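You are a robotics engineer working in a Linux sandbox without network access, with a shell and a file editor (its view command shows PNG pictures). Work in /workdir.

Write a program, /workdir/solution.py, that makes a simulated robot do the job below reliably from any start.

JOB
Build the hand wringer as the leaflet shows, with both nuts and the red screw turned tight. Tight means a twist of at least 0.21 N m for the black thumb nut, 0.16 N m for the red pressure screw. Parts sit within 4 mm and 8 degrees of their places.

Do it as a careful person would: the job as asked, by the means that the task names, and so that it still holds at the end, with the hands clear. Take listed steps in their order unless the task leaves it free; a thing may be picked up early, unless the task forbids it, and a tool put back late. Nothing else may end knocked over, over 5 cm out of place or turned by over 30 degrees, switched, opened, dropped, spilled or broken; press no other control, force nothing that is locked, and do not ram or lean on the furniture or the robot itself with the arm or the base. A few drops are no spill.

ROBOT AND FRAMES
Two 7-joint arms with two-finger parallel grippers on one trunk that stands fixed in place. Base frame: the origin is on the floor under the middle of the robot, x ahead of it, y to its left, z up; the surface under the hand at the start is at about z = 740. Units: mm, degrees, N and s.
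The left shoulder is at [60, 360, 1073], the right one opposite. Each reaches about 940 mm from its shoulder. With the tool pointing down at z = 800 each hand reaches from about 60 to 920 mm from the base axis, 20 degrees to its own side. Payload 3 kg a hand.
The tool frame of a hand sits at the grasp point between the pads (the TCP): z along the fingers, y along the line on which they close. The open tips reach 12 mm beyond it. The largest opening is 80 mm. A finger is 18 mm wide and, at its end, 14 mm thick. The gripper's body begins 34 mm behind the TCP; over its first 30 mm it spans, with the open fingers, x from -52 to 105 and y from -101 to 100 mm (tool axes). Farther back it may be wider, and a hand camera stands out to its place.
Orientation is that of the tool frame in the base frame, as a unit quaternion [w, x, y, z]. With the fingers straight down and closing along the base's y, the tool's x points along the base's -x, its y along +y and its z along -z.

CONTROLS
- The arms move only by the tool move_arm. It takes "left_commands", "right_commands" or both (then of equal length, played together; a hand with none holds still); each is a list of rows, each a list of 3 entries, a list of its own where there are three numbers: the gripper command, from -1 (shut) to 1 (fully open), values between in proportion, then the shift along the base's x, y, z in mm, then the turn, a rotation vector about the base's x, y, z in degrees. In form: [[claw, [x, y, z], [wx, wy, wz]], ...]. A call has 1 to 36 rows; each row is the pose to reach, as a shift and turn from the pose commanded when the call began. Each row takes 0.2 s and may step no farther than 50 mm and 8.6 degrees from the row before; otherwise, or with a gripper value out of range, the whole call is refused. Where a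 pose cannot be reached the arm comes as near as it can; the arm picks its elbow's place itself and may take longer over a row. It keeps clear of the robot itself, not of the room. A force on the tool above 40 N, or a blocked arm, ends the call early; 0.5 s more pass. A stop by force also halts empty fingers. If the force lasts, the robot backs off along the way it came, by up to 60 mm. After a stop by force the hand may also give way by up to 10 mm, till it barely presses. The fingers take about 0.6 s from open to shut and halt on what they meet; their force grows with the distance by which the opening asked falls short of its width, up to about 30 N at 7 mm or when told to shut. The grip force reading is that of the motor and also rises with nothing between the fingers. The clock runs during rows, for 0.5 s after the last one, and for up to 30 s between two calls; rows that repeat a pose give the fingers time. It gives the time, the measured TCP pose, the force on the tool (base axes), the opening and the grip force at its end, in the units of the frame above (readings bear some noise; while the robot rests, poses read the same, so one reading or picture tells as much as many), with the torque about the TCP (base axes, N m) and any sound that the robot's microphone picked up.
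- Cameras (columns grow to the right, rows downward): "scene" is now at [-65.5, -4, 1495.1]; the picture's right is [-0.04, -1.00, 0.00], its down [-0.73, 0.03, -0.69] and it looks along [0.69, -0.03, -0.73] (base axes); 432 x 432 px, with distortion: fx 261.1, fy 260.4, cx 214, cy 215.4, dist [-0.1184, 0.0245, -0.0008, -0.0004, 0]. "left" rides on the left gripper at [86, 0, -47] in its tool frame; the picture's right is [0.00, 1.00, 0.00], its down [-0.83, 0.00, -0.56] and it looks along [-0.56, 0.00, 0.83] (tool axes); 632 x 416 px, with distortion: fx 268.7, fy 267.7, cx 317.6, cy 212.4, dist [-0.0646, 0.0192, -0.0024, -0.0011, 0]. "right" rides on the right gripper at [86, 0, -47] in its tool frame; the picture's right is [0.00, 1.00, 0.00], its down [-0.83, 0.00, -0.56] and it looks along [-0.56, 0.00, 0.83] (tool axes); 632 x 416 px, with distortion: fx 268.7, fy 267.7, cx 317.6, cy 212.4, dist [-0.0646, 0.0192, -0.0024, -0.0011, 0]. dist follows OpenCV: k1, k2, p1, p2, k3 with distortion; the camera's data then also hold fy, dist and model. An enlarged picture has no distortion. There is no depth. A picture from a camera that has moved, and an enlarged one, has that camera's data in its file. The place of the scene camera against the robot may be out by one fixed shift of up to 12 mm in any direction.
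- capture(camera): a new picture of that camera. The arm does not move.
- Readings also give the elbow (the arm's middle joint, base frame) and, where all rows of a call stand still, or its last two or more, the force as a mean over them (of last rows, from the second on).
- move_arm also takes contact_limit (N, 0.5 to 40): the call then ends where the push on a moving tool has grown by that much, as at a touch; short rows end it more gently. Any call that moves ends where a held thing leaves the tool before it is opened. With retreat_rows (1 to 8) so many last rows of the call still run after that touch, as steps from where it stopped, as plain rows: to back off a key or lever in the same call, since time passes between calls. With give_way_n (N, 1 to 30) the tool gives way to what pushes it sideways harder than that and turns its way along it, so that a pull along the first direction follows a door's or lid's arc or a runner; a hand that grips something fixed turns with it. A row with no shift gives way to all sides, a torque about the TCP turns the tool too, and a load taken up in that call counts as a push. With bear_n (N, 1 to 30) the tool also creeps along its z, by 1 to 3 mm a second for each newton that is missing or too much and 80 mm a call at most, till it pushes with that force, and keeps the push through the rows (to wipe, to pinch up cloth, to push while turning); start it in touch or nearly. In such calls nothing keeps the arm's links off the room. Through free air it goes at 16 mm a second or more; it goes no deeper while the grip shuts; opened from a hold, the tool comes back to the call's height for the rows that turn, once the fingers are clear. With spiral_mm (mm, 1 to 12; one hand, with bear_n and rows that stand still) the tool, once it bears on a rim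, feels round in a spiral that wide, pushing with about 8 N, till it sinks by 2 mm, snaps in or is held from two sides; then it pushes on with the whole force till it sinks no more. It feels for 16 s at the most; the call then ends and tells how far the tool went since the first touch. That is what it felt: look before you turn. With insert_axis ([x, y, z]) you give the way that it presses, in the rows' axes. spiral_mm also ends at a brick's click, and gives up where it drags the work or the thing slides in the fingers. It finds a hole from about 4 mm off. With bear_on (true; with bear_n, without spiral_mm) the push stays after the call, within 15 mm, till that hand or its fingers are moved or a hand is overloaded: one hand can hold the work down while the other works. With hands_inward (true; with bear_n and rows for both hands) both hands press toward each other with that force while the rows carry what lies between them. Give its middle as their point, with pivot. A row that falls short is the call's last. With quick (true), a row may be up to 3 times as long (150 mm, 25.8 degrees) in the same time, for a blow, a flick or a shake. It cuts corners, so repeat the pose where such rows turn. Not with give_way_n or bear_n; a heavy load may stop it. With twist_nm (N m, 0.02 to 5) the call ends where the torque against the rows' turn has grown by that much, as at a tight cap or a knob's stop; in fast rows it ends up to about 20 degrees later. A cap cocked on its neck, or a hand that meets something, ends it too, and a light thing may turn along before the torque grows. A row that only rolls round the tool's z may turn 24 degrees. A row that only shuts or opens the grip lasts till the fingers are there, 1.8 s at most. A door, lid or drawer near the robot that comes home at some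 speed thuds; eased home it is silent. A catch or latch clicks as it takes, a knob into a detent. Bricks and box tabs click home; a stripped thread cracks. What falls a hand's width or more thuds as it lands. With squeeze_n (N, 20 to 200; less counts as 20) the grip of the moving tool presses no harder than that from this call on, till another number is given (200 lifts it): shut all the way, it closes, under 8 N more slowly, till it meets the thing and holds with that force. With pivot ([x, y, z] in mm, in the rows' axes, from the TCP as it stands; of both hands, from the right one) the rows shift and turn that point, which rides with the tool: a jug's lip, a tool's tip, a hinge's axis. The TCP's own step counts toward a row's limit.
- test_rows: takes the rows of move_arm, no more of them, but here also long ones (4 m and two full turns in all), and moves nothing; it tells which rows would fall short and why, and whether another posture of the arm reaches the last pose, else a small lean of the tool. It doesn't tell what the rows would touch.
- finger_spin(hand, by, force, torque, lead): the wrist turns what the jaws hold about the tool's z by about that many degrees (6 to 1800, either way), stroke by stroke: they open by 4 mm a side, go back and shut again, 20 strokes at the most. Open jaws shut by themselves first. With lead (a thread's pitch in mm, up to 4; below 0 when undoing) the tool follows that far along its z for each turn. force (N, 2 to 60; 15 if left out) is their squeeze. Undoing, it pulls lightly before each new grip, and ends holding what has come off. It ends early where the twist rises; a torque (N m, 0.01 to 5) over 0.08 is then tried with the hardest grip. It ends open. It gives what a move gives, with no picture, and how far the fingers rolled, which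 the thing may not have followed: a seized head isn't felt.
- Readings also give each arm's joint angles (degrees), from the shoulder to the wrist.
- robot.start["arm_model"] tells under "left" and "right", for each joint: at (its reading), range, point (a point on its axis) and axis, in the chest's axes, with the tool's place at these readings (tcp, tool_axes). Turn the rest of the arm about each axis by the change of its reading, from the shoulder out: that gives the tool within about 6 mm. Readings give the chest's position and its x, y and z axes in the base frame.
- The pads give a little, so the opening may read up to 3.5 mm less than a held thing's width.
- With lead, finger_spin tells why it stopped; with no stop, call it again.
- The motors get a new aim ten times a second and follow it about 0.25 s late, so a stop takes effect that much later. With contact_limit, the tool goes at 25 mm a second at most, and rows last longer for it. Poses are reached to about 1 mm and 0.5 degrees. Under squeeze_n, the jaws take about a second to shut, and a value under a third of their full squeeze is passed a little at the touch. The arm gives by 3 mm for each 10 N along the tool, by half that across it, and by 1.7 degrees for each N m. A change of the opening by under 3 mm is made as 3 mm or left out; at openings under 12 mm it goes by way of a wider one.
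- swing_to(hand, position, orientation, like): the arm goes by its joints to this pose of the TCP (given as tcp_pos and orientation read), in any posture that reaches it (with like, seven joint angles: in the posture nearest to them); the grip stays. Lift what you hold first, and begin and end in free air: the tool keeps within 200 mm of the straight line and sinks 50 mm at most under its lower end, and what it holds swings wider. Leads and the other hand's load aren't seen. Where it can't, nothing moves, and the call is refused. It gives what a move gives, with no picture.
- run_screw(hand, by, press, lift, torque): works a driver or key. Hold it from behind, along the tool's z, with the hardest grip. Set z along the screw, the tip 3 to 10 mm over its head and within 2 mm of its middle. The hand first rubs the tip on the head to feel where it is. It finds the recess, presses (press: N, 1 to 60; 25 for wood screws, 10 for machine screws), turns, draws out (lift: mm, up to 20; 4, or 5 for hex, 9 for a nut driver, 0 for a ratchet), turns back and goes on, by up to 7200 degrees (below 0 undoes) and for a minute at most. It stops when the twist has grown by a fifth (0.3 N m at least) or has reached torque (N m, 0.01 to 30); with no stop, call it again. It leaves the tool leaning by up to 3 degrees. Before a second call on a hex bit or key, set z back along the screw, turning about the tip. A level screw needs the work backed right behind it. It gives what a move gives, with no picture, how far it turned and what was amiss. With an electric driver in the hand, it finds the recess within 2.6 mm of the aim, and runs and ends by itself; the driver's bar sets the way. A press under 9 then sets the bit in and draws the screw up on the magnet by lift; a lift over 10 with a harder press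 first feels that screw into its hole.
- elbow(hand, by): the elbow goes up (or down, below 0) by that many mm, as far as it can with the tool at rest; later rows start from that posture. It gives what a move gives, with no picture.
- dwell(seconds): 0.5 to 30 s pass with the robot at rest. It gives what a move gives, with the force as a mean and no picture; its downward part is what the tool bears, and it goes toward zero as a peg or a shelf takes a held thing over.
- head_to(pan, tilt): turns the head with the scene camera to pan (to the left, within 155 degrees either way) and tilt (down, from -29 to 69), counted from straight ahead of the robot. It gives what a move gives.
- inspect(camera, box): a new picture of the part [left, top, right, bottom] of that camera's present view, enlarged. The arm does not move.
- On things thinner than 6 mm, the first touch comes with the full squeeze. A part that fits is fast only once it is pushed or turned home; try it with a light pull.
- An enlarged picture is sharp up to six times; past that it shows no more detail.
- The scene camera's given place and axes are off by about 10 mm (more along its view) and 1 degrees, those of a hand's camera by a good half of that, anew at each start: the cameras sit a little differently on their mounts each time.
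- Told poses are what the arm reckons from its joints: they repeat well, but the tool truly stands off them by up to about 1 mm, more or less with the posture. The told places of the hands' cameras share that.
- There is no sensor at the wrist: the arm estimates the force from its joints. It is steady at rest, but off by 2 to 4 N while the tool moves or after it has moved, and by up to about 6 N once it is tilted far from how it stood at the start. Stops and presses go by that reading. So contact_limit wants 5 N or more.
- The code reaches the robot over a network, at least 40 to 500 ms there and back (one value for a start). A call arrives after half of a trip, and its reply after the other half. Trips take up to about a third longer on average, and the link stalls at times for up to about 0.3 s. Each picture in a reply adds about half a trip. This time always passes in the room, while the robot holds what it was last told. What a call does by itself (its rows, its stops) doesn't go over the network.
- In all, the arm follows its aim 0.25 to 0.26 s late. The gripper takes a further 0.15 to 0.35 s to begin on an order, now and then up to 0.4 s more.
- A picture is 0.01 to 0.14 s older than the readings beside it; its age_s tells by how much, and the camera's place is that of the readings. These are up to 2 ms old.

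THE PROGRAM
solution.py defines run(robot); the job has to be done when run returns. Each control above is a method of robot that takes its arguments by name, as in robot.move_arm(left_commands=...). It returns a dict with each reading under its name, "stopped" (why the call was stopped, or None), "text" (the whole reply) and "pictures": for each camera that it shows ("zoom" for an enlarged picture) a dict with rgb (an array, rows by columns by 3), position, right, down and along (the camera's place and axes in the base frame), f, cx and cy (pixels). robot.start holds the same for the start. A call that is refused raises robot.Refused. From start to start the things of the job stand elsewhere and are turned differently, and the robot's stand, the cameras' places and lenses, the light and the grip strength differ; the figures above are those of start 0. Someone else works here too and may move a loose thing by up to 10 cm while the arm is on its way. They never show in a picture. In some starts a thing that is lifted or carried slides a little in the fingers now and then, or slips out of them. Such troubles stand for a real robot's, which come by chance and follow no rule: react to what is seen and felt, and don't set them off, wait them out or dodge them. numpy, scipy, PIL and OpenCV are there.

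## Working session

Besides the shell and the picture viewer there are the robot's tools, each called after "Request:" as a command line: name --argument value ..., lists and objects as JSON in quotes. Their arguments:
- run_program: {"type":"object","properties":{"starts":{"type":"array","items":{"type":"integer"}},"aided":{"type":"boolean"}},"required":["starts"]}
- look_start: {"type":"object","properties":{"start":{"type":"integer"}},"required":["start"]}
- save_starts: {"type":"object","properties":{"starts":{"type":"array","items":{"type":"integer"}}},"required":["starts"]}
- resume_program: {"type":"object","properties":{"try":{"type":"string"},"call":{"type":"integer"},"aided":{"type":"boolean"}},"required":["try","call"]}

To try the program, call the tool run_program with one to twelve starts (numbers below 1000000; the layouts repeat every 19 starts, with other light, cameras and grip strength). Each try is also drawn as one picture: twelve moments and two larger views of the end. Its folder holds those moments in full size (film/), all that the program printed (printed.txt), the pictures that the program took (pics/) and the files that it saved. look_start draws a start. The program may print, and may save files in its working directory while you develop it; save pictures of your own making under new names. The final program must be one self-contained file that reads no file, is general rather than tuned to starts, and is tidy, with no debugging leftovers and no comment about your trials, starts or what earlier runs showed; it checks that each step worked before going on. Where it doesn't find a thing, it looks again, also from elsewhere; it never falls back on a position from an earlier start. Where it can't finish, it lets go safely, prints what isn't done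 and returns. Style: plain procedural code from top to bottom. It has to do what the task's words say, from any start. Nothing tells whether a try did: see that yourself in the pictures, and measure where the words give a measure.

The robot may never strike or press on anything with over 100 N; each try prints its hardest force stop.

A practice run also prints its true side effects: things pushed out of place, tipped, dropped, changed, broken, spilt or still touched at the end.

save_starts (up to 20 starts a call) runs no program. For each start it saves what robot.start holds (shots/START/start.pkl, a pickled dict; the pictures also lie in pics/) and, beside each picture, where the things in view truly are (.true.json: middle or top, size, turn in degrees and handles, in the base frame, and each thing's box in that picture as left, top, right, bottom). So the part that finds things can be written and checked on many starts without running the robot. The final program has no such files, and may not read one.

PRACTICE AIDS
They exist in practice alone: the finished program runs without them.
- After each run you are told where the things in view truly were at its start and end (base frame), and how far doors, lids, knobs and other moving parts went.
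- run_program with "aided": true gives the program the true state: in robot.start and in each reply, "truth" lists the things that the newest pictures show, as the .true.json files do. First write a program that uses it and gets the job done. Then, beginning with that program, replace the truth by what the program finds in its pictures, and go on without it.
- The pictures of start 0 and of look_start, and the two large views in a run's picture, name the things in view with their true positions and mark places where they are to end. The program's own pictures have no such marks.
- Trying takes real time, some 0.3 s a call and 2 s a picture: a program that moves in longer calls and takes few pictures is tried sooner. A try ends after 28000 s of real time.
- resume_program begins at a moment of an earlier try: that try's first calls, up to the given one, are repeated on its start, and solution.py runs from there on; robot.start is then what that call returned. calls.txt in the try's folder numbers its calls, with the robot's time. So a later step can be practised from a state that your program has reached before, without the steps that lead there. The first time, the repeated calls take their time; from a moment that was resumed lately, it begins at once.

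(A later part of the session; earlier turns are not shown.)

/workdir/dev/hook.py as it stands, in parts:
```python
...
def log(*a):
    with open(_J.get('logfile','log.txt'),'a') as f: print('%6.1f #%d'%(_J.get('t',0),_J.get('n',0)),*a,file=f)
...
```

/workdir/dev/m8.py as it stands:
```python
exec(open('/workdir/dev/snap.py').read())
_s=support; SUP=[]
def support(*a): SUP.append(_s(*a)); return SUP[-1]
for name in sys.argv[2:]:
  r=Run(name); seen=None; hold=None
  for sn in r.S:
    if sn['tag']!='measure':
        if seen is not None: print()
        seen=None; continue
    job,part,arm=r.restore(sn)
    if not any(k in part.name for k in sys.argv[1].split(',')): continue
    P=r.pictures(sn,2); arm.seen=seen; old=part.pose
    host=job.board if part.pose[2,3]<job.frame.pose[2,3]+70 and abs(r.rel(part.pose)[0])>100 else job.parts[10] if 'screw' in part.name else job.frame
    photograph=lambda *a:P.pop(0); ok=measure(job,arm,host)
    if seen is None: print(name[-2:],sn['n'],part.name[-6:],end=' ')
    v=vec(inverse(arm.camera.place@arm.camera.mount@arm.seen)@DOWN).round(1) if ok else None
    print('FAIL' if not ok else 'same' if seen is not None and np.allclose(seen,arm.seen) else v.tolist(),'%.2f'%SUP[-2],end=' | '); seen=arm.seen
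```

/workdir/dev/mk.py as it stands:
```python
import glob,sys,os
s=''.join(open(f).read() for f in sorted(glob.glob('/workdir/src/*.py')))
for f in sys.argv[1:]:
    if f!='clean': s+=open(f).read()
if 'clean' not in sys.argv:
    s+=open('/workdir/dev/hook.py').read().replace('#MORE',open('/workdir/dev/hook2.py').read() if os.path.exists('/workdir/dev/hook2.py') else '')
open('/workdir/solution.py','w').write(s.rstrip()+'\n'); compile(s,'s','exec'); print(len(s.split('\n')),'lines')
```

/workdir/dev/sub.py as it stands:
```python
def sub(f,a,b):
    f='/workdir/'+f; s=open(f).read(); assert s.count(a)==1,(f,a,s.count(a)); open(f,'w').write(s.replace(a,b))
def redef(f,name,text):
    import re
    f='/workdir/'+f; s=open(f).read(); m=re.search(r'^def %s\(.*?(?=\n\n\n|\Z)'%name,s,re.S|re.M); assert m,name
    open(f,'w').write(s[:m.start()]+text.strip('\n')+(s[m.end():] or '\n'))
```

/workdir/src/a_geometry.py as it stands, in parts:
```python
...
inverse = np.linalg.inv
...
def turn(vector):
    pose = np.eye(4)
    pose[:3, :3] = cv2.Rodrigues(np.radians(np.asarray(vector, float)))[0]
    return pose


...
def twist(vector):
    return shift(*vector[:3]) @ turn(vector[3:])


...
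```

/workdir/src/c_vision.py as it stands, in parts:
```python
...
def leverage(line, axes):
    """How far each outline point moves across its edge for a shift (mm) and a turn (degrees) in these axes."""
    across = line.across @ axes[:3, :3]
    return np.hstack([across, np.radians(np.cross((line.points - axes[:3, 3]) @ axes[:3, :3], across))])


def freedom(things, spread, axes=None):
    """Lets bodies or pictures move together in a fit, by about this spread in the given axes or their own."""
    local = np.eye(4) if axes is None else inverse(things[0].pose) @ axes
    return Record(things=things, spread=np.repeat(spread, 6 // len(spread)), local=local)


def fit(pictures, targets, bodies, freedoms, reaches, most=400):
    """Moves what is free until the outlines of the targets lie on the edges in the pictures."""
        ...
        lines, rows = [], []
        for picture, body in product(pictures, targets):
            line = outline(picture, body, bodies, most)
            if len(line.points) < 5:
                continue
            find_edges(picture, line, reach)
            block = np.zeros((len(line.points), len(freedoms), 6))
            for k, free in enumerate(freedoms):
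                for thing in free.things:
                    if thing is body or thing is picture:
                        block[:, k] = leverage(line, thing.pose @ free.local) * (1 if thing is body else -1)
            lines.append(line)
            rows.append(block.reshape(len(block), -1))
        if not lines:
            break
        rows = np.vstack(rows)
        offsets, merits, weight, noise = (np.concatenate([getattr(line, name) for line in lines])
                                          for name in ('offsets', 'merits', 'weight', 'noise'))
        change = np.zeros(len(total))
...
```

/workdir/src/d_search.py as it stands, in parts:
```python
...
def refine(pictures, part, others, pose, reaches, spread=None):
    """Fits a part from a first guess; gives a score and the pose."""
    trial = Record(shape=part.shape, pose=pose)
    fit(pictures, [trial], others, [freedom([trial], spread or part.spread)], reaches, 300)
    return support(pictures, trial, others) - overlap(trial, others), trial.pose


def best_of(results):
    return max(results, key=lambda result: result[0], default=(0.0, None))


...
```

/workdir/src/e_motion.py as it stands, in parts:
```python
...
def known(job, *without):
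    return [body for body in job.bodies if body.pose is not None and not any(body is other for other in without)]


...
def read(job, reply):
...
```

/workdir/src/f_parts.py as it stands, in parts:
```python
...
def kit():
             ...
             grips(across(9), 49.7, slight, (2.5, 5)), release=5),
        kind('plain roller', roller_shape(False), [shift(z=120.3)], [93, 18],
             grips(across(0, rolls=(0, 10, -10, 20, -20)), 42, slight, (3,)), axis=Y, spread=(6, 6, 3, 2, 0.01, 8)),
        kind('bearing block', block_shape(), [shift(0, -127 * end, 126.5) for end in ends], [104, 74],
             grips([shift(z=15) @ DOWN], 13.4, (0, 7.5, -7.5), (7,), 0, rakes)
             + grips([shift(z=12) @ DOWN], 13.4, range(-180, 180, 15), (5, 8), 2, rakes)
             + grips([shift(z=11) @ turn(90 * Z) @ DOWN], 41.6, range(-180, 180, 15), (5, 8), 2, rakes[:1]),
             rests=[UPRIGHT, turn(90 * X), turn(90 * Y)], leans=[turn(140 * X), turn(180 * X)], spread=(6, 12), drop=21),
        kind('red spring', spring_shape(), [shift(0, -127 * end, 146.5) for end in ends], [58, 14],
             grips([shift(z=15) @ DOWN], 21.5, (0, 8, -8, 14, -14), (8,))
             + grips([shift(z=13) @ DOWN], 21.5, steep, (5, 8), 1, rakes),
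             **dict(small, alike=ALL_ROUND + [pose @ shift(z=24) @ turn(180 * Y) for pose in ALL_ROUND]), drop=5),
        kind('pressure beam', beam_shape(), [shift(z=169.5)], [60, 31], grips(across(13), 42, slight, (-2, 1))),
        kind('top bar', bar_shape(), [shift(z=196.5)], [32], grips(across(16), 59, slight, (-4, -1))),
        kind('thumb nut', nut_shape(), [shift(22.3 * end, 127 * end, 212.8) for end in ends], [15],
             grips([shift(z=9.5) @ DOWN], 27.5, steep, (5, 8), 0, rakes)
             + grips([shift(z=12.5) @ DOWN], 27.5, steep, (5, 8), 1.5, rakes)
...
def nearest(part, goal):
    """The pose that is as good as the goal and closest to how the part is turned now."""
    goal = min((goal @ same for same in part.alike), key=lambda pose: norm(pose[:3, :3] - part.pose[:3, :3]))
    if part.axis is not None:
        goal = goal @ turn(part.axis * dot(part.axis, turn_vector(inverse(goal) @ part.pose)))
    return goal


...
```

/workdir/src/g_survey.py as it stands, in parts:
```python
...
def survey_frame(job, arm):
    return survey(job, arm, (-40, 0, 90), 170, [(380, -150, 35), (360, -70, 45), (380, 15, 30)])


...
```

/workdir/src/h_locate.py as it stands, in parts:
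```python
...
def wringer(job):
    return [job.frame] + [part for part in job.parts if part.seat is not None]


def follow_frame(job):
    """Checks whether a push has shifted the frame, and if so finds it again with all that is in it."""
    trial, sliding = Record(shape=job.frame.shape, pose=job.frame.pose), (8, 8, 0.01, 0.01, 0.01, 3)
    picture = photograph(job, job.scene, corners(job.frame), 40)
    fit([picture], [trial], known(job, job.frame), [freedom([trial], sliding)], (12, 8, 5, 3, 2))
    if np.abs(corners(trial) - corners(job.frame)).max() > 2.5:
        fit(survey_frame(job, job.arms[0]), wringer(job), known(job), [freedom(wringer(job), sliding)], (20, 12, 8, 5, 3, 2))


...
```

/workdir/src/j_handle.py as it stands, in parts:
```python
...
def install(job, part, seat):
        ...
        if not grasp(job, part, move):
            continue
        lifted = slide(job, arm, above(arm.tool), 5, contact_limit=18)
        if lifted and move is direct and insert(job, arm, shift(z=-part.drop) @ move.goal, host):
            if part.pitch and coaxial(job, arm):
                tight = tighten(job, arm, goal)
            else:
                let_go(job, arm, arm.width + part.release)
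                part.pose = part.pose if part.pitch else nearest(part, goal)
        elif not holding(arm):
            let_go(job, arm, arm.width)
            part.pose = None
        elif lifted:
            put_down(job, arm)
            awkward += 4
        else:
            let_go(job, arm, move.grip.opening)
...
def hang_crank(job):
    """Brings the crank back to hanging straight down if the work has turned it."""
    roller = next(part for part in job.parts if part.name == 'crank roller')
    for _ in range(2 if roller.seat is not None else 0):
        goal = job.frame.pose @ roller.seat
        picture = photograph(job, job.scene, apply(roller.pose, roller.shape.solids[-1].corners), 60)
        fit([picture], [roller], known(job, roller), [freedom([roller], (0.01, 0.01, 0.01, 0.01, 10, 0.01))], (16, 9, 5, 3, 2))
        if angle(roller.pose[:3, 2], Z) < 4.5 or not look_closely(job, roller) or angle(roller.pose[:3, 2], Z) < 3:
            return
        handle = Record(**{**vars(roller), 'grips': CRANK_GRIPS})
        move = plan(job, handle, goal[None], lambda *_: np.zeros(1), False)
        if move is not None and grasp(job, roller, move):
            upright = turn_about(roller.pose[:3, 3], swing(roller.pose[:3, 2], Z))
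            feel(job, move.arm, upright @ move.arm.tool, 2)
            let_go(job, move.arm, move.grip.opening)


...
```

```bash
cd /workdir && python3 - <<'EOF'
exec(open('dev/sub.py').read())
f='src/c_vision.py'
sub(f,"""    local = np.eye(4) if axes is None else inverse(things[0].pose) @ axes
    return Record(things=things, spread=np.repeat(spread, 6 // len(spread)), local=local)""","""    members = [(thing, np.eye(4) if axes is None else inverse(thing.pose) @ axes) for thing in things]
    return Record(members=members, spread=np.repeat(spread, 6 // len(spread)))""")
sub(f,"                for thing in free.things:\n                    if","                for thing, axes in free.members:\n                    if")
sub(f,"leverage(line, thing.pose @ free.local)","leverage(line, thing.pose @ axes)")
sub(f,"""            for thing in free.things:
                thing.pose = thing.pose @ free.local @ twist(part) @ inverse(free.local)""","""            for thing, axes in free.members:
                thing.pose = thing.pose @ axes @ twist(part) @ inverse(axes)""")
sub('src/h_locate.py',"        fit(survey_frame(job, job.arms[0]), wringer(job), known(job), [freedom(wringer(job), sliding)], (20, 12, 8, 5, 3, 2))","        pictures = survey_frame(job, job.arms[0])\n        fit(pictures, wringer(job), known(job), [freedom(wringer(job), sliding, job.frame.pose)], (20, 12, 8, 5, 3, 2))")
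sub('dev/m8.py',"'same' if","'=' if")
EOF
OMP_NUM_THREADS=1 python3 dev/m8.py e,r,n,o 019_start0 019_start12 > /tmp/o1 2>&1 &  OMP_NUM_THREADS=1 python3 dev/m8.py spring,block,nut,screw,beam 019_start2 > /tmp/o2 2>&1; wait; cat /tmp/o1 /tmp/o2 | tr -d ' ' | grep -v "^t2[56].*spring"; sed 's/  */ /g' runs/019_start12/log.txt | awk '($1>355 && $1<400)' | cut -c1-100
```

```text
t061gutter[-0.4,-3.0,22.2,-0.3,-0.8,90.4]0.80|=0.96|=0.92|=0.90|[-0.5,-4.0,22.1,-0.8,-1.3,90.4]0.98|
t097roller[-5.8,-3.8,0.8,-63.3,-63.8,73.2]0.74|=0.76|=0.73|=0.75|=0.69|=0.73|=0.68|=0.68|
t0141roller[-3.9,-1.0,2.2,-46.8,-46.9,81.1]0.63|=0.70|=0.69|=0.69|=0.68|=0.71|=0.72|=0.70|
t0190board[0.7,-1.3,20.0,0.8,0.3,90.1]0.94|=0.93|=0.89|=0.90|=0.97|
t0226board[0.6,-2.2,16.3,0.2,-0.2,89.8]0.94|=0.95|=0.95|=0.95|=0.86|
t0264roller[0.3,28.3,5.0,0.3,-0.2,90.0]0.90|=0.88|=0.89|=0.89|=0.67|=0.72|=0.74|
t0305block[0.3,-0.4,22.9,-0.1,7.8,0.9]0.80|=0.56|
t0329block[0.4,-0.3,23.0,-0.2,7.6,1.1]0.79|=0.80|=0.82|=0.79|=0.78|=0.68|=0.81|=0.76|
1264gutter[-0.0,-2.3,20.1,-0.8,0.2,90.0]0.94|=0.92|=0.93|=0.91|=0.92|
12137roller[-5.3,4.3,0.2,65.4,-65.0,-72.0]0.64|=0.71|=0.70|=0.71|=0.83|=0.76|=0.77|[-4.8,7.0,0.2,63.9,-67.0,-73.2]0.72|=0.81|=0.81|[-5.1,7.4,-0.1,63.6,-67.8,-74.6]0.67|=0.78|=0.72|=0.83|
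12209board[0.6,0.0,15.0,0.5,0.5,90.1]0.76|=0.90|=0.94|=0.93|=0.94|
12246board[0.5,-1.2,14.8,0.4,-0.0,89.7]0.94|=0.94|=0.94|=0.90|
12280roller[0.2,27.1,4.3,-0.0,0.2,90.0]0.61|=0.60|=0.61|=0.61|=0.57|=0.58|=0.59|=0.60|
12325block[1.1,-0.3,23.2,0.3,7.6,0.7]0.82|=0.81|=0.81|=0.81|=0.75|=0.73|=0.75|=0.74|
12375block[0.9,-0.5,22.4,0.7,7.7,0.3]0.85|=0.84|=0.85|=0.85|=0.83|=0.83|=0.82|
12417spring[2.6,-0.6,23.5,0.5,18.7,-0.2]0.81|=0.87|=0.85|=0.83|[4.9,-0.3,21.4,0.1,20.1,-0.3]0.63|=0.68|=0.69|=0.67|
12503spring[-0.6,-0.5,24.4,0.0,4.5,-0.2]0.77|=0.75|
12527spring[-1.5,-0.6,24.4,0.2,4.4,-0.2]0.84|=0.77|
12553spring[0.3,-0.4,24.0,-0.1,6.4,-0.1]0.77|=0.78|=0.81|=0.86|=0.81|
t2389block[0.8,-0.3,22.9,0.0,7.7,0.3]0.77|=0.78|=0.81|=0.73|=0.82|=0.67|=0.83|=0.79|
t2440block[0.1,-0.3,23.2,-0.3,7.3,-0.5]0.87|=0.83|=0.83|=0.84|=0.82|=0.78|
t2478spring[0.6,-0.6,25.3,0.6,10.1,0.1]0.89|=0.85|
t2705spring[2.8,-0.6,23.3,0.2,16.8,0.1]0.85|=0.91|
t2735spring[1.1,0.1,25.7,-0.4,9.8,-0.1]0.82|=0.89|
t2763spring[3.0,-0.4,22.1,0.4,12.9,0.0]0.85|=0.81|=0.80|=0.90|=0.88|=0.79|
t2803ebeam[-0.2,3.2,11.8,-0.9,-0.9,89.9]0.69|=0.68|[-0.3,2.9,11.8,-1.2,-1.4,89.9]0.88|=0.68|=0.82|=0.78|[-0.2,3.0,11.8,-1.5,-1.6,89.8]0.70|=0.54|
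t2880mbnut[2.1,-0.1,17.9,0.4,19.2,0.1]0.86|=0.89|=0.93|=0.92|[2.9,-0.1,17.8,0.5,18.8,0.1]0.88|
t2950mbnut[2.4,-0.1,17.0,0.4,14.9,0.1]0.68|[0.9,-0.0,18.8,0.1,10.0,-0.0]0.76|=0.68|=0.68|=0.69|
t21001screw[-1.8,-0.1,60.1,0.3,0.1,-0.4]0.74|=0.74|=0.66|
 358.8 #153 measure True [ -0.7 0.4 139.3 0. 80. 0.2] tool in part [ -6.7 3.9 -1.5 65.1 -64.5 -72.2]
 361.1 #156 measure True [ 0.1 0. 138. 0.1 79.9 -0.2] tool in part [ -6.6 3.9 -1. 65.1 -64.4 -72.1] 
 363.4 #159 measure True [ 0.1 0. 138.1 0.2 79.8 -0.3] tool in part [ -6.4 3.8 -1. 65. -64.4 -72.1] 
 370.1 #161 move_arm left [514.0, -46.0, 844.4] F [0.9, -0.8, -7.2] o 41.4 stopped in row 18 (left h
 373.0 #164 measure True [ -0.6 -0.1 137.8 1.9 79. 1.7] tool in part [ -6.7 4.1 -0.6 62.9 -65.5 -73.
 375.2 #167 measure True [ 0.6 -0.1 138.4 0. 80. 0. ] tool in part [ -7.4 3.6 -1.2 63.1 -65.8 -73.8]
 377.8 #170 measure True [ -0.2 -0.1 137.8 -0. 79.7 0. ] tool in part [ -7.2 4. -1.4 62.9 -65.5 -74.
 382.5 #171 move_arm left [514.0, -45.5, 857.0] F [1.1, -1.3, -5.8] o 41.4 stopped in row 14 (left h
 384.9 #174 measure True [ -0.3 0.3 139.3 1.8 79.3 1.7] tool in part [ -6.9 4.1 -0.6 61.2 -66.5 -76.
 387.1 #177 measure True [ 1.8 -0.2 137.4 -0. 80.4 0. ] tool in part [ -7.4 3.8 -1. 61.5 -66.9 -75.8
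 389.3 #180 measure True [ 0.4 -0. 137.8 -0.1 79.9 -0.1] tool in part [ -7.4 4.3 -1.3 61.4 -67. -75.
 397.4 #185 measure True [ 1.9 0.2 77.1 0.2 80.2 0.6] tool in part [ -7.6 4.6 -2.2 61.2 -67. -76.4] 
 397.4 #185 insert True 41.4
```

```bash
cd /workdir && python3 - <<'EOF'
exec(open('dev/sub.py').read())
sub('src/f_parts.py',"[58, 14]","[58]")
f='src/j_handle.py'
sub(f,"part.pose = part.pose if part.pitch else nearest(part, goal)","part.pose = part.pose if part.pitch else goal")
sub(f,"""        fit([picture], [roller], known(job, roller), [freedom([roller], (0.01, 0.01, 0.01, 0.01, 10, 0.01))], (16, 9, 5, 3, 2))
""","""        roller.pose = best_of(refine([picture], roller, known(job, roller), goal @ turn(roll * Y), (12, 8, 5, 3, 2),
                                     (0.3, 1.5, 0.1, 0.01, 10, 0.01)) for roll in (0, 16, -16))[1]
""")
EOF
python3 dev/mk.py; cat > dev/sum.sh <<'EOF'
#!/bin/bash
# condensed log: only the noteworthy lines
for d in "$@"; do echo "== $d"; sed 's/  */ /g; s/\[ /[/g; s/stopped in row \([0-9]*\) ([a-z]* hand): the/r\1/; s/force on the tool changed by.*/touch/' /workdir/runs/$d/log.txt | grep -E "False|FAILED|None|stock|put down|swing|move_arm|Error|Trace" | tail -n +2 | cut -c1-${W:-125}; done
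EOF
cat > dev/L <<'EOF'
#!/bin/bash
sed 's/  */ /g; s/\[ /[/g; s/stopped in row \([0-9]*\) ([a-z]* hand): the/r\1/; s/force on the tool changed by.*/touch/; s/tool in part/in/' /workdir/runs/$1/log.txt | awk -v a=${2:-0} -v b=${3:-99999} '$1>=a && $1<=b' | grep -v elbow | cut -c1-${W:-140}
EOF
chmod +x dev/sum.sh dev/L
```

```text
1525 lines
```

Request:
run_program --starts '[1,3,4,5,6,8,9,14,15,16,18,7]'

```text
start 1: the program ran to its end; ended at 2063 s after 1044 calls; force stops 0; side effects: none; picture: runs/020_start1/film.png
truly, at the start (base frame, mm): drip gutter middle [425.0, -435.0, 761.0], turned 0.0 degrees; crank roller middle [344.0, -22.0, 765.0], turned -90.0 degrees; plain roller middle [425.0, 226.0, 770.0], turned 0.0 degrees; bearing block middle [650.0, 445.0, 758.0], turned 3.0 degrees; red spring middle [600.0, 280.0, 761.0], turned -90.0 degrees; apron board middle [420.0, 315.0, 759.0], turned 0.0 degrees; bearing block middle [600.0, 340.0, 764.0], turned -90.0 degrees; red spring middle [600.0, 225.0, 761.0], turned -90.0 degrees; apron board middle [420.0, 397.0, 759.0], turned 0.0 degrees; black pressure beam middle [425.0, -260.0, 761.0], turned 0.0 degrees; green top bar middle [425.0, -342.0, 766.0], turned 0.0 degrees; black thumb nut middle [600.0, -280.0, 756.0], turned -90.0 degrees; black thumb nut middle [611.0, -211.0, 756.0], turned -98.0 degrees; red pressure screw middle [595.0, -430.0, 784.0], turned -90.0 degrees; wringer frame middle [515.0, 0.0, 860.0], turned -90.0 degrees; wringer leaflet middle [781.0, -371.0, 873.0], turned -85.0 degrees
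truly, at the end (base frame, mm): drip gutter middle [515.0, 0.0, 772.0], turned 90.0 degrees; crank roller middle [515.0, -38.0, 805.0], turned -90.0 degrees; plain roller middle [515.0, 1.0, 869.0], turned 90.0 degrees; bearing block middle [515.0, 128.0, 890.0], turned -90.0 degrees; red spring middle [513.0, -128.0, 906.0], turned -79.0 degrees; apron board middle [577.0, 0.0, 838.0], turned -90.0 degrees; bearing block middle [515.0, -128.0, 890.0], turned -90.0 degrees; red spring middle [514.0, 129.0, 906.0], turned -94.0 degrees; apron board middle [453.0, 0.0, 838.0], turned -90.0 degrees; black pressure beam middle [515.0, 0.0, 925.0], turned 90.0 degrees; green top bar middle [516.0, 0.0, 956.0], turned 90.0 degrees; black thumb nut middle [600.0, -280.0, 756.0], turned -90.0 degrees; black thumb nut middle [538.0, 128.0, 968.0], turned 50.0 degrees; red pressure screw middle [595.0, -430.0, 784.0], turned -90.0 degrees; screw holder middle [595.0, -430.0, 769.0], turned -90.0 degrees
Stopped: the thumb nut would not go into its place
Not done: thumb nut, thumb nut, pressure screw

start 3: the program ran to its end; ended at 1740 s after 964 calls; force stops 0; side effects: none; picture: runs/020_start3/film.png
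truly, at the start (base frame, mm): drip gutter middle [525.0, -435.0, 761.0], turned 0.0 degrees; crank roller middle [444.0, -22.0, 765.0], turned -90.0 degrees; plain roller middle [525.0, 226.0, 770.0], turned 0.0 degrees; bearing block middle [700.0, 400.0, 764.0], turned -90.0 degrees; red spring middle [700.0, 280.0, 761.0], turned -90.0 degrees; apron board middle [520.0, 315.0, 759.0], turned 0.0 degrees; bearing block middle [700.0, 340.0, 764.0], turned -90.0 degrees; red spring middle [700.0, 225.0, 761.0], turned -90.0 degrees; apron board middle [520.0, 397.0, 759.0], turned 0.0 degrees; black pressure beam middle [525.0, -260.0, 761.0], turned 0.0 degrees; green top bar middle [525.0, -342.0, 766.0], turned 0.0 degrees; black thumb nut middle [702.0, -206.0, 756.0], turned -15.0 degrees; black thumb nut middle [700.0, -340.0, 756.0], turned -90.0 degrees; red pressure screw middle [695.0, -430.0, 784.0], turned -90.0 degrees; screw holder middle [695.0, -430.0, 769.0], turned -90.0 degrees; wringer frame middle [615.0, 0.0, 860.0], turned -90.0 degrees
truly, at the end (base frame, mm): drip gutter middle [615.0, 0.0, 772.0], turned 90.0 degrees; crank roller middle [616.0, -37.0, 805.0], turned -90.0 degrees; plain roller middle [614.0, 0.0, 869.0], turned 90.0 degrees; bearing block middle [616.0, 128.0, 890.0], turned 90.0 degrees; red spring middle [615.0, -129.0, 907.0], turned -105.0 degrees; apron board middle [553.0, 0.0, 838.0], turned -90.0 degrees; bearing block middle [616.0, -129.0, 890.0], turned -90.0 degrees; red spring middle [616.0, 128.0, 906.0], turned -142.0 degrees; apron board middle [677.0, 0.0, 838.0], turned -89.0 degrees; black pressure beam middle [615.0, 0.0, 925.0], turned 90.0 degrees; green top bar middle [616.0, 0.0, 956.0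], turned 90.0 degrees; black thumb nut middle [479.0, -303.0, 756.0], turned 73.0 degrees; black thumb nut middle [700.0, -340.0, 756.0], turned -90.0 degrees; red pressure screw middle [695.0, -430.0, 784.0], turned -90.0 degrees; screw holder middle [695.0, -430.0, 769.0], turned -90.0 degrees
Stopped: the thumb nut cannot be gripped where it lies
Not done: thumb nut, thumb nut, pressure screw

start 4: the program ran to its end; ended at 2489 s after 1098 calls; force stops 0; side effects: none; picture: runs/020_start4/film.png
truly, at the start (base frame, mm): drip gutter middle [380.0, -481.0, 761.0], turned 177.0 degrees; crank roller middle [394.0, -72.0, 765.0], turned -90.0 degrees; plain roller middle [475.0, 176.0, 770.0], turned 0.0 degrees; bearing block middle [650.0, 350.0, 764.0], turned -90.0 degrees; red spring middle [650.0, 230.0, 761.0], turned -90.0 degrees; apron board middle [470.0, 265.0, 759.0], turned 0.0 degrees; bearing block middle [650.0, 290.0, 764.0], turned -90.0 degrees; red spring middle [650.0, 175.0, 761.0], turned -90.0 degrees; apron board middle [470.0, 347.0, 759.0], turned 0.0 degrees; black pressure beam middle [475.0, -310.0, 761.0], turned 0.0 degrees; green top bar middle [475.0, -392.0, 766.0], turned 0.0 degrees; black thumb nut middle [651.0, -285.0, 756.0], turned -55.0 degrees; black thumb nut middle [650.0, -390.0, 756.0], turned -90.0 degrees; red pressure screw middle [658.0, -512.0, 780.0], turned -146.0 degrees; wringer frame middle [565.0, -50.0, 860.0], turned -90.0 degrees; screw holder middle [645.0, -480.0, 769.0], turned -90.0 degrees
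truly, at the end (base frame, mm): drip gutter middle [564.0, -50.0, 772.0], turned -90.0 degrees; crank roller middle [568.0, -88.0, 806.0], turned -90.0 degrees; plain roller middle [564.0, -49.0, 869.0], turned 90.0 degrees; bearing block middle [564.0, 77.0, 889.0], turned 90.0 degrees; red spring middle [563.0, 77.0, 906.0], turned 25.0 degrees; apron board middle [502.0, -49.0, 838.0], turned -90.0 degrees; bearing block middle [565.0, -178.0, 889.0], turned -90.0 degrees; red spring middle [566.0, -178.0, 906.0], turned 36.0 degrees; apron board middle [626.0, -50.0, 838.0], turned -90.0 degrees; black pressure beam middle [565.0, -50.0, 925.0], turned 90.0 degrees; green top bar middle [565.0, -50.0, 956.0], turned 91.0 degrees; black thumb nut middle [587.0, 78.0, 968.0], turned 78.0 degrees; black thumb nut middle [543.0, -178.0, 968.0], turned 101.0 degrees; red pressure screw middle [658.0, -512.0, 780.0], turned -146.0 degrees; screw holder middle [645.0, -480.0, 769.0], turned -90.0 degrees
Stopped: the thumb nut would not go into its place
Not done: thumb nut, pressure screw

start 5: the program ran to its end; ended at 2166 s after 1048 calls; force stops 0; side effects: none; picture: runs/020_start5/film.png
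truly, at the start (base frame, mm): drip gutter middle [425.0, -435.0, 761.0], turned 0.0 degrees; crank roller middle [344.0, -22.0, 765.0], turned -90.0 degrees; plain roller middle [425.0, 226.0, 770.0], turned 0.0 degrees; bearing block middle [600.0, 400.0, 764.0], turned -90.0 degrees; red spring middle [600.0, 280.0, 761.0], turned -90.0 degrees; apron board middle [420.0, 315.0, 759.0], turned 0.0 degrees; bearing block middle [600.0, 340.0, 764.0], turned -90.0 degrees; red spring middle [600.0, 225.0, 761.0], turned -90.0 degrees; apron board middle [420.0, 397.0, 759.0], turned 0.0 degrees; black pressure beam middle [425.0, -260.0, 761.0], turned 0.0 degrees; green top bar middle [425.0, -342.0, 766.0], turned 0.0 degrees; black thumb nut middle [598.0, -246.0, 756.0], turned 92.0 degrees; black thumb nut middle [600.0, -340.0, 756.0], turned -90.0 degrees; red pressure screw middle [582.0, -486.0, 775.0], turned -175.0 degrees; screw holder middle [595.0, -430.0, 769.0], turned -90.0 degrees; wringer leaflet middle [808.0, -367.0, 873.0], turned -94.0 degrees
truly, at the end (base frame, mm): drip gutter middle [514.0, 1.0, 772.0], turned 91.0 degrees; crank roller middle [515.0, -37.0, 805.0], turned -89.0 degrees; plain roller middle [513.0, 2.0, 869.0], turned 91.0 degrees; bearing block middle [513.0, 128.0, 889.0], turned 91.0 degrees; red spring middle [514.0, 129.0, 906.0], turned 109.0 degrees; apron board middle [452.0, 0.0, 838.0], turned -90.0 degrees; bearing block middle [516.0, -127.0, 889.0], turned -89.0 degrees; red spring middle [516.0, -127.0, 906.0], turned 65.0 degrees; apron board middle [576.0, 2.0, 838.0], turned -89.0 degrees; black pressure beam middle [515.0, 0.0, 925.0], turned 91.0 degrees; green top bar middle [513.0, 0.0, 956.0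], turned 91.0 degrees; black thumb nut middle [535.0, 129.0, 968.0], turned -4.0 degrees; black thumb nut middle [600.0, -340.0, 756.0], turned -90.0 degrees; red pressure screw middle [581.0, -477.0, 774.0], turned 93.0 degrees; screw holder middle [595.0, -429.0, 769.0], turned -89.0 degrees
Stopped: the thumb nut would not go into its place
Not done: thumb nut, thumb nut, pressure screw

start 6: the program ran to its end; ended at 3164 s after 1293 calls; force stops 0; side effects: none; picture: runs/020_start6/film.png
truly, at the start (base frame, mm): drip gutter middle [525.0, -435.0, 761.0], turned 0.0 degrees; crank roller middle [444.0, -22.0, 765.0], turned -90.0 degrees; plain roller middle [525.0, 226.0, 770.0], turned 0.0 degrees; bearing block middle [727.0, 428.0, 764.0], turned 92.0 degrees; red spring middle [700.0, 280.0, 761.0], turned -90.0 degrees; apron board middle [520.0, 315.0, 759.0], turned 0.0 degrees; bearing block middle [700.0, 340.0, 764.0], turned -90.0 degrees; red spring middle [700.0, 225.0, 761.0], turned -90.0 degrees; apron board middle [520.0, 397.0, 759.0], turned 0.0 degrees; black pressure beam middle [525.0, -260.0, 761.0], turned 0.0 degrees; green top bar middle [525.0, -342.0, 766.0], turned 0.0 degrees; black thumb nut middle [695.0, -259.0, 756.0], turned 88.0 degrees; black thumb nut middle [705.0, -370.0, 756.0], turned -14.0 degrees; red pressure screw middle [674.0, -492.0, 769.0], turned -106.0 degrees; wringer frame middle [615.0, 0.0, 860.0], turned -90.0 degrees; blue work board middle [550.0, -20.0, 747.0], turned -90.0 degrees
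truly, at the end (base frame, mm): drip gutter middle [614.0, 1.0, 772.0], turned 90.0 degrees; crank roller middle [616.0, -37.0, 805.0], turned -90.0 degrees; plain roller middle [614.0, 1.0, 869.0], turned 90.0 degrees; bearing block middle [616.0, 128.0, 889.0], turned -90.0 degrees; red spring middle [614.0, -128.0, 906.0], turned -167.0 degrees; apron board middle [552.0, 1.0, 838.0], turned -90.0 degrees; bearing block middle [615.0, -128.0, 889.0], turned -90.0 degrees; red spring middle [616.0, 128.0, 906.0], turned -144.0 degrees; apron board middle [676.0, 0.0, 838.0], turned -90.0 degrees; black pressure beam middle [615.0, 1.0, 925.0], turned 90.0 degrees; green top bar middle [615.0, 1.0, 956.0], turned 90.0 degrees; black thumb nut middle [638.0, 128.0, 968.0], turned -40.0 degrees; black thumb nut middle [592.0, -127.0, 968.0], turned 33.0 degrees; red pressure screw middle [672.0, -490.0, 769.0], turned 164.0 degrees; screw holder middle [695.0, -430.0, 769.0], turned -90.0 degrees
Stopped: the thumb nut would not go into its place
Not done: thumb nut, pressure screw

start 8: the program ran to its end; ended at 2388 s after 1004 calls; force stops 0; side effects: none; picture: runs/020_start8/film.png
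truly, at the start (base frame, mm): drip gutter middle [425.0, -335.0, 761.0], turned 0.0 degrees; crank roller middle [344.0, 78.0, 765.0], turned -90.0 degrees; plain roller middle [425.0, 326.0, 770.0], turned 0.0 degrees; bearing block middle [614.0, 530.0, 764.0], turned 88.0 degrees; red spring middle [600.0, 380.0, 761.0], turned -90.0 degrees; apron board middle [420.0, 415.0, 759.0], turned 0.0 degrees; bearing block middle [600.0, 440.0, 764.0], turned -90.0 degrees; red spring middle [600.0, 325.0, 761.0], turned -90.0 degrees; apron board middle [420.0, 497.0, 759.0], turned 0.0 degrees; black pressure beam middle [425.0, -160.0, 761.0], turned 0.0 degrees; green top bar middle [425.0, -242.0, 766.0], turned 0.0 degrees; black thumb nut middle [600.0, -180.0, 756.0], turned -90.0 degrees; black thumb nut middle [600.0, -240.0, 756.0], turned -90.0 degrees; red pressure screw middle [587.0, -388.0, 769.0], turned -65.0 degrees; wringer leaflet middle [783.0, -207.0, 873.0], turned -80.0 degrees; screw holder middle [595.0, -330.0, 769.0], turned -90.0 degrees
truly, at the end (base frame, mm): drip gutter middle [513.0, 100.0, 772.0], turned 90.0 degrees; crank roller middle [514.0, 62.0, 805.0], turned -90.0 degrees; plain roller middle [514.0, 100.0, 869.0], turned 90.0 degrees; bearing block middle [514.0, 229.0, 889.0], turned -90.0 degrees; red spring middle [513.0, 228.0, 906.0], turned 58.0 degrees; apron board middle [452.0, 101.0, 838.0], turned -91.0 degrees; bearing block middle [513.0, -27.0, 889.0], turned -90.0 degrees; red spring middle [511.0, -28.0, 906.0], turned 14.0 degrees; apron board middle [576.0, 101.0, 838.0], turned -90.0 degrees; black pressure beam middle [513.0, 101.0, 925.0], turned 90.0 degrees; green top bar middle [514.0, 100.0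, 956.0], turned 90.0 degrees; black thumb nut middle [600.0, -180.0, 756.0], turned -90.0 degrees; black thumb nut middle [536.0, 229.0, 968.0], turned -21.0 degrees; red pressure screw middle [588.0, -388.0, 769.0], turned 4.0 degrees; screw holder middle [595.0, -330.0, 769.0], turned -90.0 degrees
Stopped: the thumb nut would not go into its place
Not done: thumb nut, thumb nut, pressure screw

start 9: the program ran to its end; ended at 2526 s after 1404 calls; force stops 18, the hardest at 48 N; side effects: none; picture: runs/020_start9/film.png
truly, at the start (base frame, mm): drip gutter middle [475.0, -385.0, 761.0], turned 0.0 degrees; crank roller middle [394.0, 28.0, 765.0], turned -90.0 degrees; plain roller middle [475.0, 276.0, 770.0], turned 0.0 degrees; bearing block middle [650.0, 450.0, 764.0], turned -90.0 degrees; red spring middle [623.0, 536.0, 750.0], turned -4.0 degrees; apron board middle [470.0, 365.0, 759.0], turned 0.0 degrees; bearing block middle [650.0, 390.0, 764.0], turned -90.0 degrees; red spring middle [650.0, 275.0, 761.0], turned -90.0 degrees; apron board middle [470.0, 447.0, 759.0], turned 0.0 degrees; black pressure beam middle [475.0, -210.0, 761.0], turned 0.0 degrees; green top bar middle [475.0, -292.0, 766.0], turned 0.0 degrees; black thumb nut middle [659.0, -156.0, 756.0], turned 89.0 degrees; black thumb nut middle [650.0, -290.0, 756.0], turned -90.0 degrees; red pressure screw middle [645.0, -380.0, 784.0], turned -90.0 degrees; wringer frame middle [565.0, 50.0, 860.0], turned -90.0 degrees; screw holder middle [645.0, -380.0, 769.0], turned -90.0 degrees
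truly, at the end (base frame, mm): drip gutter middle [565.0, 50.0, 772.0], turned 90.0 degrees; crank roller middle [553.0, 13.0, 809.0], turned -90.0 degrees; plain roller middle [566.0, 49.0, 869.0], turned 90.0 degrees; bearing block middle [565.0, 177.0, 889.0], turned 90.0 degrees; red spring middle [565.0, 178.0, 906.0], turned -70.0 degrees; apron board middle [627.0, 50.0, 838.0], turned -90.0 degrees; bearing block middle [565.0, -78.0, 889.0], turned -90.0 degrees; red spring middle [564.0, -78.0, 906.0], turned 107.0 degrees; apron board middle [503.0, 50.0, 838.0], turned -90.0 degrees; black pressure beam middle [565.0, 50.0, 925.0], turned 90.0 degrees; green top bar middle [565.0, 49.0, 956.0], turned 90.0 degrees; black thumb nut middle [659.0, -156.0, 756.0], turned 89.0 degrees; black thumb nut middle [588.0, 178.0, 968.0], turned 82.0 degrees; red pressure screw middle [645.0, -380.0, 784.0], turned -90.0 degrees; screw holder middle [645.0, -380.0, 769.0], turned -90.0 degrees
Stopped: the thumb nut would not go into its place
Not done: thumb nut, thumb nut, pressure screw

start 14: the program ran to its end; ended at 2366 s after 1068 calls; force stops 0; side effects: none; picture: runs/020_start14/film.png
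truly, at the start (base frame, mm): drip gutter middle [525.0, -435.0, 761.0], turned 0.0 degrees; crank roller middle [444.0, -22.0, 765.0], turned -90.0 degrees; plain roller middle [525.0, 226.0, 770.0], turned 0.0 degrees; bearing block middle [751.0, 443.0, 758.0], turned 169.0 degrees; red spring middle [690.0, 419.0, 761.0], turned 163.0 degrees; apron board middle [520.0, 315.0, 759.0], turned 0.0 degrees; bearing block middle [700.0, 340.0, 764.0], turned -90.0 degrees; red spring middle [700.0, 225.0, 761.0], turned -90.0 degrees; apron board middle [520.0, 397.0, 759.0], turned 0.0 degrees; black pressure beam middle [480.0, -254.0, 761.0], turned -178.0 degrees; green top bar middle [525.0, -342.0, 766.0], turned 0.0 degrees; black thumb nut middle [700.0, -280.0, 756.0], turned -90.0 degrees; black thumb nut middle [700.0, -340.0, 756.0], turned -90.0 degrees; red pressure screw middle [670.0, -539.0, 753.0], turned -8.0 degrees; wringer frame middle [615.0, 0.0, 860.0], turned -90.0 degrees; screw holder middle [695.0, -430.0, 769.0], turned -90.0 degrees
truly, at the end (base frame, mm): drip gutter middle [615.0, 1.0, 772.0], turned 90.0 degrees; crank roller middle [611.0, -38.0, 806.0], turned -90.0 degrees; plain roller middle [616.0, 0.0, 869.0], turned 90.0 degrees; bearing block middle [615.0, 128.0, 889.0], turned 90.0 degrees; red spring middle [614.0, -127.0, 906.0], turned 170.0 degrees; apron board middle [553.0, 1.0, 838.0], turned -90.0 degrees; bearing block middle [615.0, -128.0, 889.0], turned -90.0 degrees; red spring middle [614.0, 128.0, 906.0], turned 113.0 degrees; apron board middle [677.0, 0.0, 838.0], turned -90.0 degrees; black pressure beam middle [614.0, 1.0, 925.0], turned -90.0 degrees; green top bar middle [616.0, 0.0, 956.0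], turned 90.0 degrees; black thumb nut middle [637.0, 128.0, 968.0], turned 119.0 degrees; black thumb nut middle [700.0, -340.0, 756.0], turned -90.0 degrees; red pressure screw middle [670.0, -539.0, 753.0], turned -8.0 degrees; screw holder middle [695.0, -430.0, 769.0], turned -90.0 degrees
Stopped: the thumb nut would not go into its place
Not done: thumb nut, thumb nut, pressure screw

start 15: the program ran to its end; ended at 3590 s after 1661 calls; force stops 20, the hardest at 49 N; side effects: none; picture: runs/020_start15/film.png
truly, at the start (base frame, mm): drip gutter middle [425.0, -435.0, 761.0], turned 0.0 degrees; crank roller middle [344.0, -22.0, 765.0], turned -90.0 degrees; plain roller middle [425.0, 226.0, 770.0], turned 0.0 degrees; bearing block middle [600.0, 400.0, 764.0], turned -90.0 degrees; red spring middle [600.0, 280.0, 761.0], turned -90.0 degrees; apron board middle [420.0, 315.0, 759.0], turned 0.0 degrees; bearing block middle [600.0, 340.0, 764.0], turned -90.0 degrees; red spring middle [600.0, 225.0, 761.0], turned -90.0 degrees; apron board middle [420.0, 397.0, 759.0], turned 0.0 degrees; black pressure beam middle [403.0, -270.0, 761.0], turned 180.0 degrees; green top bar middle [425.0, -342.0, 766.0], turned 0.0 degrees; black thumb nut middle [543.0, -208.0, 756.0], turned 131.0 degrees; black thumb nut middle [600.0, -340.0, 756.0], turned -90.0 degrees; red pressure screw middle [581.0, -482.0, 775.0], turned 4.0 degrees; wringer frame middle [515.0, 0.0, 860.0], turned -90.0 degrees; wringer leaflet middle [798.0, -260.0, 873.0], turned -89.0 degrees
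truly, at the end (base frame, mm): drip gutter middle [517.0, -1.0, 772.0], turned 90.0 degrees; crank roller middle [518.0, -38.0, 805.0], turned -90.0 degrees; plain roller middle [516.0, 0.0, 869.0], turned 90.0 degrees; bearing block middle [517.0, 127.0, 889.0], turned 90.0 degrees; red spring middle [517.0, -128.0, 906.0], turned 163.0 degrees; apron board middle [454.0, 0.0, 838.0], turned -91.0 degrees; bearing block middle [517.0, -128.0, 889.0], turned -90.0 degrees; red spring middle [518.0, 128.0, 906.0], turned 22.0 degrees; apron board middle [578.0, -1.0, 838.0], turned -90.0 degrees; black pressure beam middle [517.0, 0.0, 925.0], turned -90.0 degrees; green top bar middle [515.0, 0.0, 956.0], turned 90.0 degrees; black thumb nut middle [494.0, -128.0, 968.0], turned -175.0 degrees; black thumb nut middle [539.0, 128.0, 968.0], turned -41.0 degrees; red pressure screw middle [515.0, 0.0, 972.0], turned 61.0 degrees; screw holder middle [596.0, -429.0, 769.0], turned -91.0 degrees
Stopped: the pressure screw is nowhere to be seen
Not done: pressure screw

start 16: the program ran to its end; ended at 2082 s after 996 calls; force stops 0; side effects: none; picture: runs/020_start16/film.png
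truly, at the start (base frame, mm): drip gutter middle [425.0, -435.0, 761.0], turned 0.0 degrees; crank roller middle [344.0, -22.0, 765.0], turned -90.0 degrees; plain roller middle [425.0, 226.0, 770.0], turned 0.0 degrees; bearing block middle [600.0, 400.0, 764.0], turned -90.0 degrees; red spring middle [600.0, 280.0, 761.0], turned -90.0 degrees; apron board middle [420.0, 315.0, 759.0], turned 0.0 degrees; bearing block middle [600.0, 340.0, 764.0], turned -90.0 degrees; red spring middle [600.0, 225.0, 761.0], turned -90.0 degrees; apron board middle [420.0, 397.0, 759.0], turned 0.0 degrees; black pressure beam middle [425.0, -260.0, 761.0], turned 0.0 degrees; green top bar middle [425.0, -342.0, 766.0], turned 0.0 degrees; black thumb nut middle [599.0, -291.0, 756.0], turned -105.0 degrees; black thumb nut middle [600.0, -340.0, 756.0], turned -90.0 degrees; red pressure screw middle [582.0, -461.0, 769.0], turned 83.0 degrees; wringer frame middle [515.0, 0.0, 860.0], turned -90.0 degrees; screw holder middle [595.0, -430.0, 769.0], turned -90.0 degrees
truly, at the end (base frame, mm): drip gutter middle [515.0, 0.0, 772.0], turned 90.0 degrees; crank roller middle [516.0, -37.0, 805.0], turned -90.0 degrees; plain roller middle [514.0, 0.0, 869.0], turned 90.0 degrees; bearing block middle [515.0, 128.0, 889.0], turned 90.0 degrees; red spring middle [515.0, -128.0, 906.0], turned -113.0 degrees; apron board middle [452.0, -1.0, 838.0], turned -90.0 degrees; bearing block middle [516.0, -128.0, 889.0], turned -90.0 degrees; red spring middle [516.0, 128.0, 906.0], turned -137.0 degrees; apron board middle [578.0, 2.0, 838.0], turned -90.0 degrees; black pressure beam middle [516.0, 0.0, 925.0], turned 90.0 degrees; green top bar middle [514.0, 0.0, 956.0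], turned 90.0 degrees; black thumb nut middle [537.0, 128.0, 968.0], turned -77.0 degrees; black thumb nut middle [600.0, -340.0, 756.0], turned -90.0 degrees; red pressure screw middle [582.0, -461.0, 769.0], turned 83.0 degrees; screw holder middle [595.0, -430.0, 769.0], turned -90.0 degrees
Stopped: the thumb nut would not go into its place
Not done: thumb nut, thumb nut, pressure screw

start 18: the program ran to its end; ended at 1805 s after 883 calls; force stops 0; side effects: none; picture: runs/020_start18/film.png
truly, at the start (base frame, mm): drip gutter middle [475.0, -385.0, 761.0], turned 0.0 degrees; crank roller middle [394.0, 28.0, 765.0], turned -90.0 degrees; plain roller middle [475.0, 276.0, 770.0], turned 0.0 degrees; bearing block middle [671.0, 468.0, 764.0], turned 43.0 degrees; red spring middle [650.0, 330.0, 761.0], turned -90.0 degrees; apron board middle [470.0, 365.0, 759.0], turned 0.0 degrees; bearing block middle [650.0, 390.0, 764.0], turned -90.0 degrees; red spring middle [650.0, 275.0, 761.0], turned -90.0 degrees; apron board middle [470.0, 447.0, 759.0], turned 0.0 degrees; black pressure beam middle [409.0, -214.0, 761.0], turned 177.0 degrees; green top bar middle [475.0, -292.0, 766.0], turned 0.0 degrees; black thumb nut middle [650.0, -230.0, 756.0], turned -90.0 degrees; black thumb nut middle [648.0, -181.0, 756.0], turned -28.0 degrees; red pressure screw middle [639.0, -424.0, 773.0], turned 90.0 degrees; screw holder middle [645.0, -379.0, 769.0], turned -89.0 degrees; wringer leaflet middle [822.0, -331.0, 873.0], turned -98.0 degrees
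truly, at the end (base frame, mm): drip gutter middle [564.0, 52.0, 772.0], turned 90.0 degrees; crank roller middle [565.0, 13.0, 805.0], turned -90.0 degrees; plain roller middle [566.0, 50.0, 869.0], turned 90.0 degrees; bearing block middle [565.0, 178.0, 890.0], turned -90.0 degrees; red spring middle [563.0, -77.0, 906.0], turned -103.0 degrees; apron board middle [503.0, 50.0, 838.0], turned -90.0 degrees; bearing block middle [565.0, -77.0, 890.0], turned -90.0 degrees; red spring middle [564.0, 178.0, 907.0], turned 74.0 degrees; apron board middle [626.0, 51.0, 838.0], turned -90.0 degrees; black pressure beam middle [565.0, 51.0, 925.0], turned -90.0 degrees; green top bar middle [564.0, 50.0, 956.0], turned 90.0 degrees; black thumb nut middle [650.0, -230.0, 756.0], turned -90.0 degrees; black thumb nut middle [587.0, 179.0, 968.0], turned 155.0 degrees; red pressure screw middle [639.0, -424.0, 773.0], turned 90.0 degrees; screw holder middle [645.0, -379.0, 769.0], turned -89.0 degrees
Stopped: the thumb nut would not go into its place
Not done: thumb nut, thumb nut, pressure screw

start 7: the program ran to its end; ended at 1847 s after 919 calls; force stops 0; side effects: none; picture: runs/020_start7/film.png
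truly, at the start (base frame, mm): drip gutter middle [475.0, -385.0, 761.0], turned 0.0 degrees; crank roller middle [394.0, 28.0, 765.0], turned -90.0 degrees; plain roller middle [475.0, 276.0, 770.0], turned 0.0 degrees; bearing block middle [650.0, 450.0, 764.0], turned -90.0 degrees; red spring middle [650.0, 330.0, 761.0], turned -90.0 degrees; apron board middle [470.0, 365.0, 759.0], turned 0.0 degrees; bearing block middle [650.0, 390.0, 764.0], turned -90.0 degrees; red spring middle [650.0, 275.0, 761.0], turned -90.0 degrees; apron board middle [470.0, 447.0, 759.0], turned 0.0 degrees; black pressure beam middle [475.0, -210.0, 761.0], turned 0.0 degrees; green top bar middle [475.0, -292.0, 766.0], turned 0.0 degrees; black thumb nut middle [667.0, -216.0, 756.0], turned 8.0 degrees; black thumb nut middle [660.0, -162.0, 756.0], turned 169.0 degrees; red pressure screw middle [628.0, -409.0, 769.0], turned 87.0 degrees; wringer frame middle [565.0, 50.0, 860.0], turned -90.0 degrees; wringer leaflet middle [802.0, -298.0, 873.0], turned -89.0 degrees
truly, at the end (base frame, mm): drip gutter middle [565.0, 51.0, 772.0], turned 90.0 degrees; crank roller middle [565.0, 14.0, 805.0], turned -90.0 degrees; plain roller middle [566.0, 50.0, 869.0], turned 90.0 degrees; bearing block middle [564.0, 179.0, 889.0], turned 90.0 degrees; red spring middle [563.0, -77.0, 906.0], turned -133.0 degrees; apron board middle [626.0, 49.0, 838.0], turned -90.0 degrees; bearing block middle [565.0, -77.0, 889.0], turned -90.0 degrees; red spring middle [564.0, 179.0, 906.0], turned 57.0 degrees; apron board middle [502.0, 51.0, 838.0], turned -90.0 degrees; black pressure beam middle [565.0, 51.0, 925.0], turned 90.0 degrees; green top bar middle [564.0, 50.0, 956.0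], turned 90.0 degrees; black thumb nut middle [588.0, 178.0, 968.0], turned 111.0 degrees; black thumb nut middle [660.0, -162.0, 756.0], turned 169.0 degrees; red pressure screw middle [628.0, -409.0, 769.0], turned 83.0 degrees; screw holder middle [645.0, -380.0, 769.0], turned -90.0 degrees
Stopped: the thumb nut is nowhere to be seen
Not done: thumb nut, thumb nut, pressure screw
```

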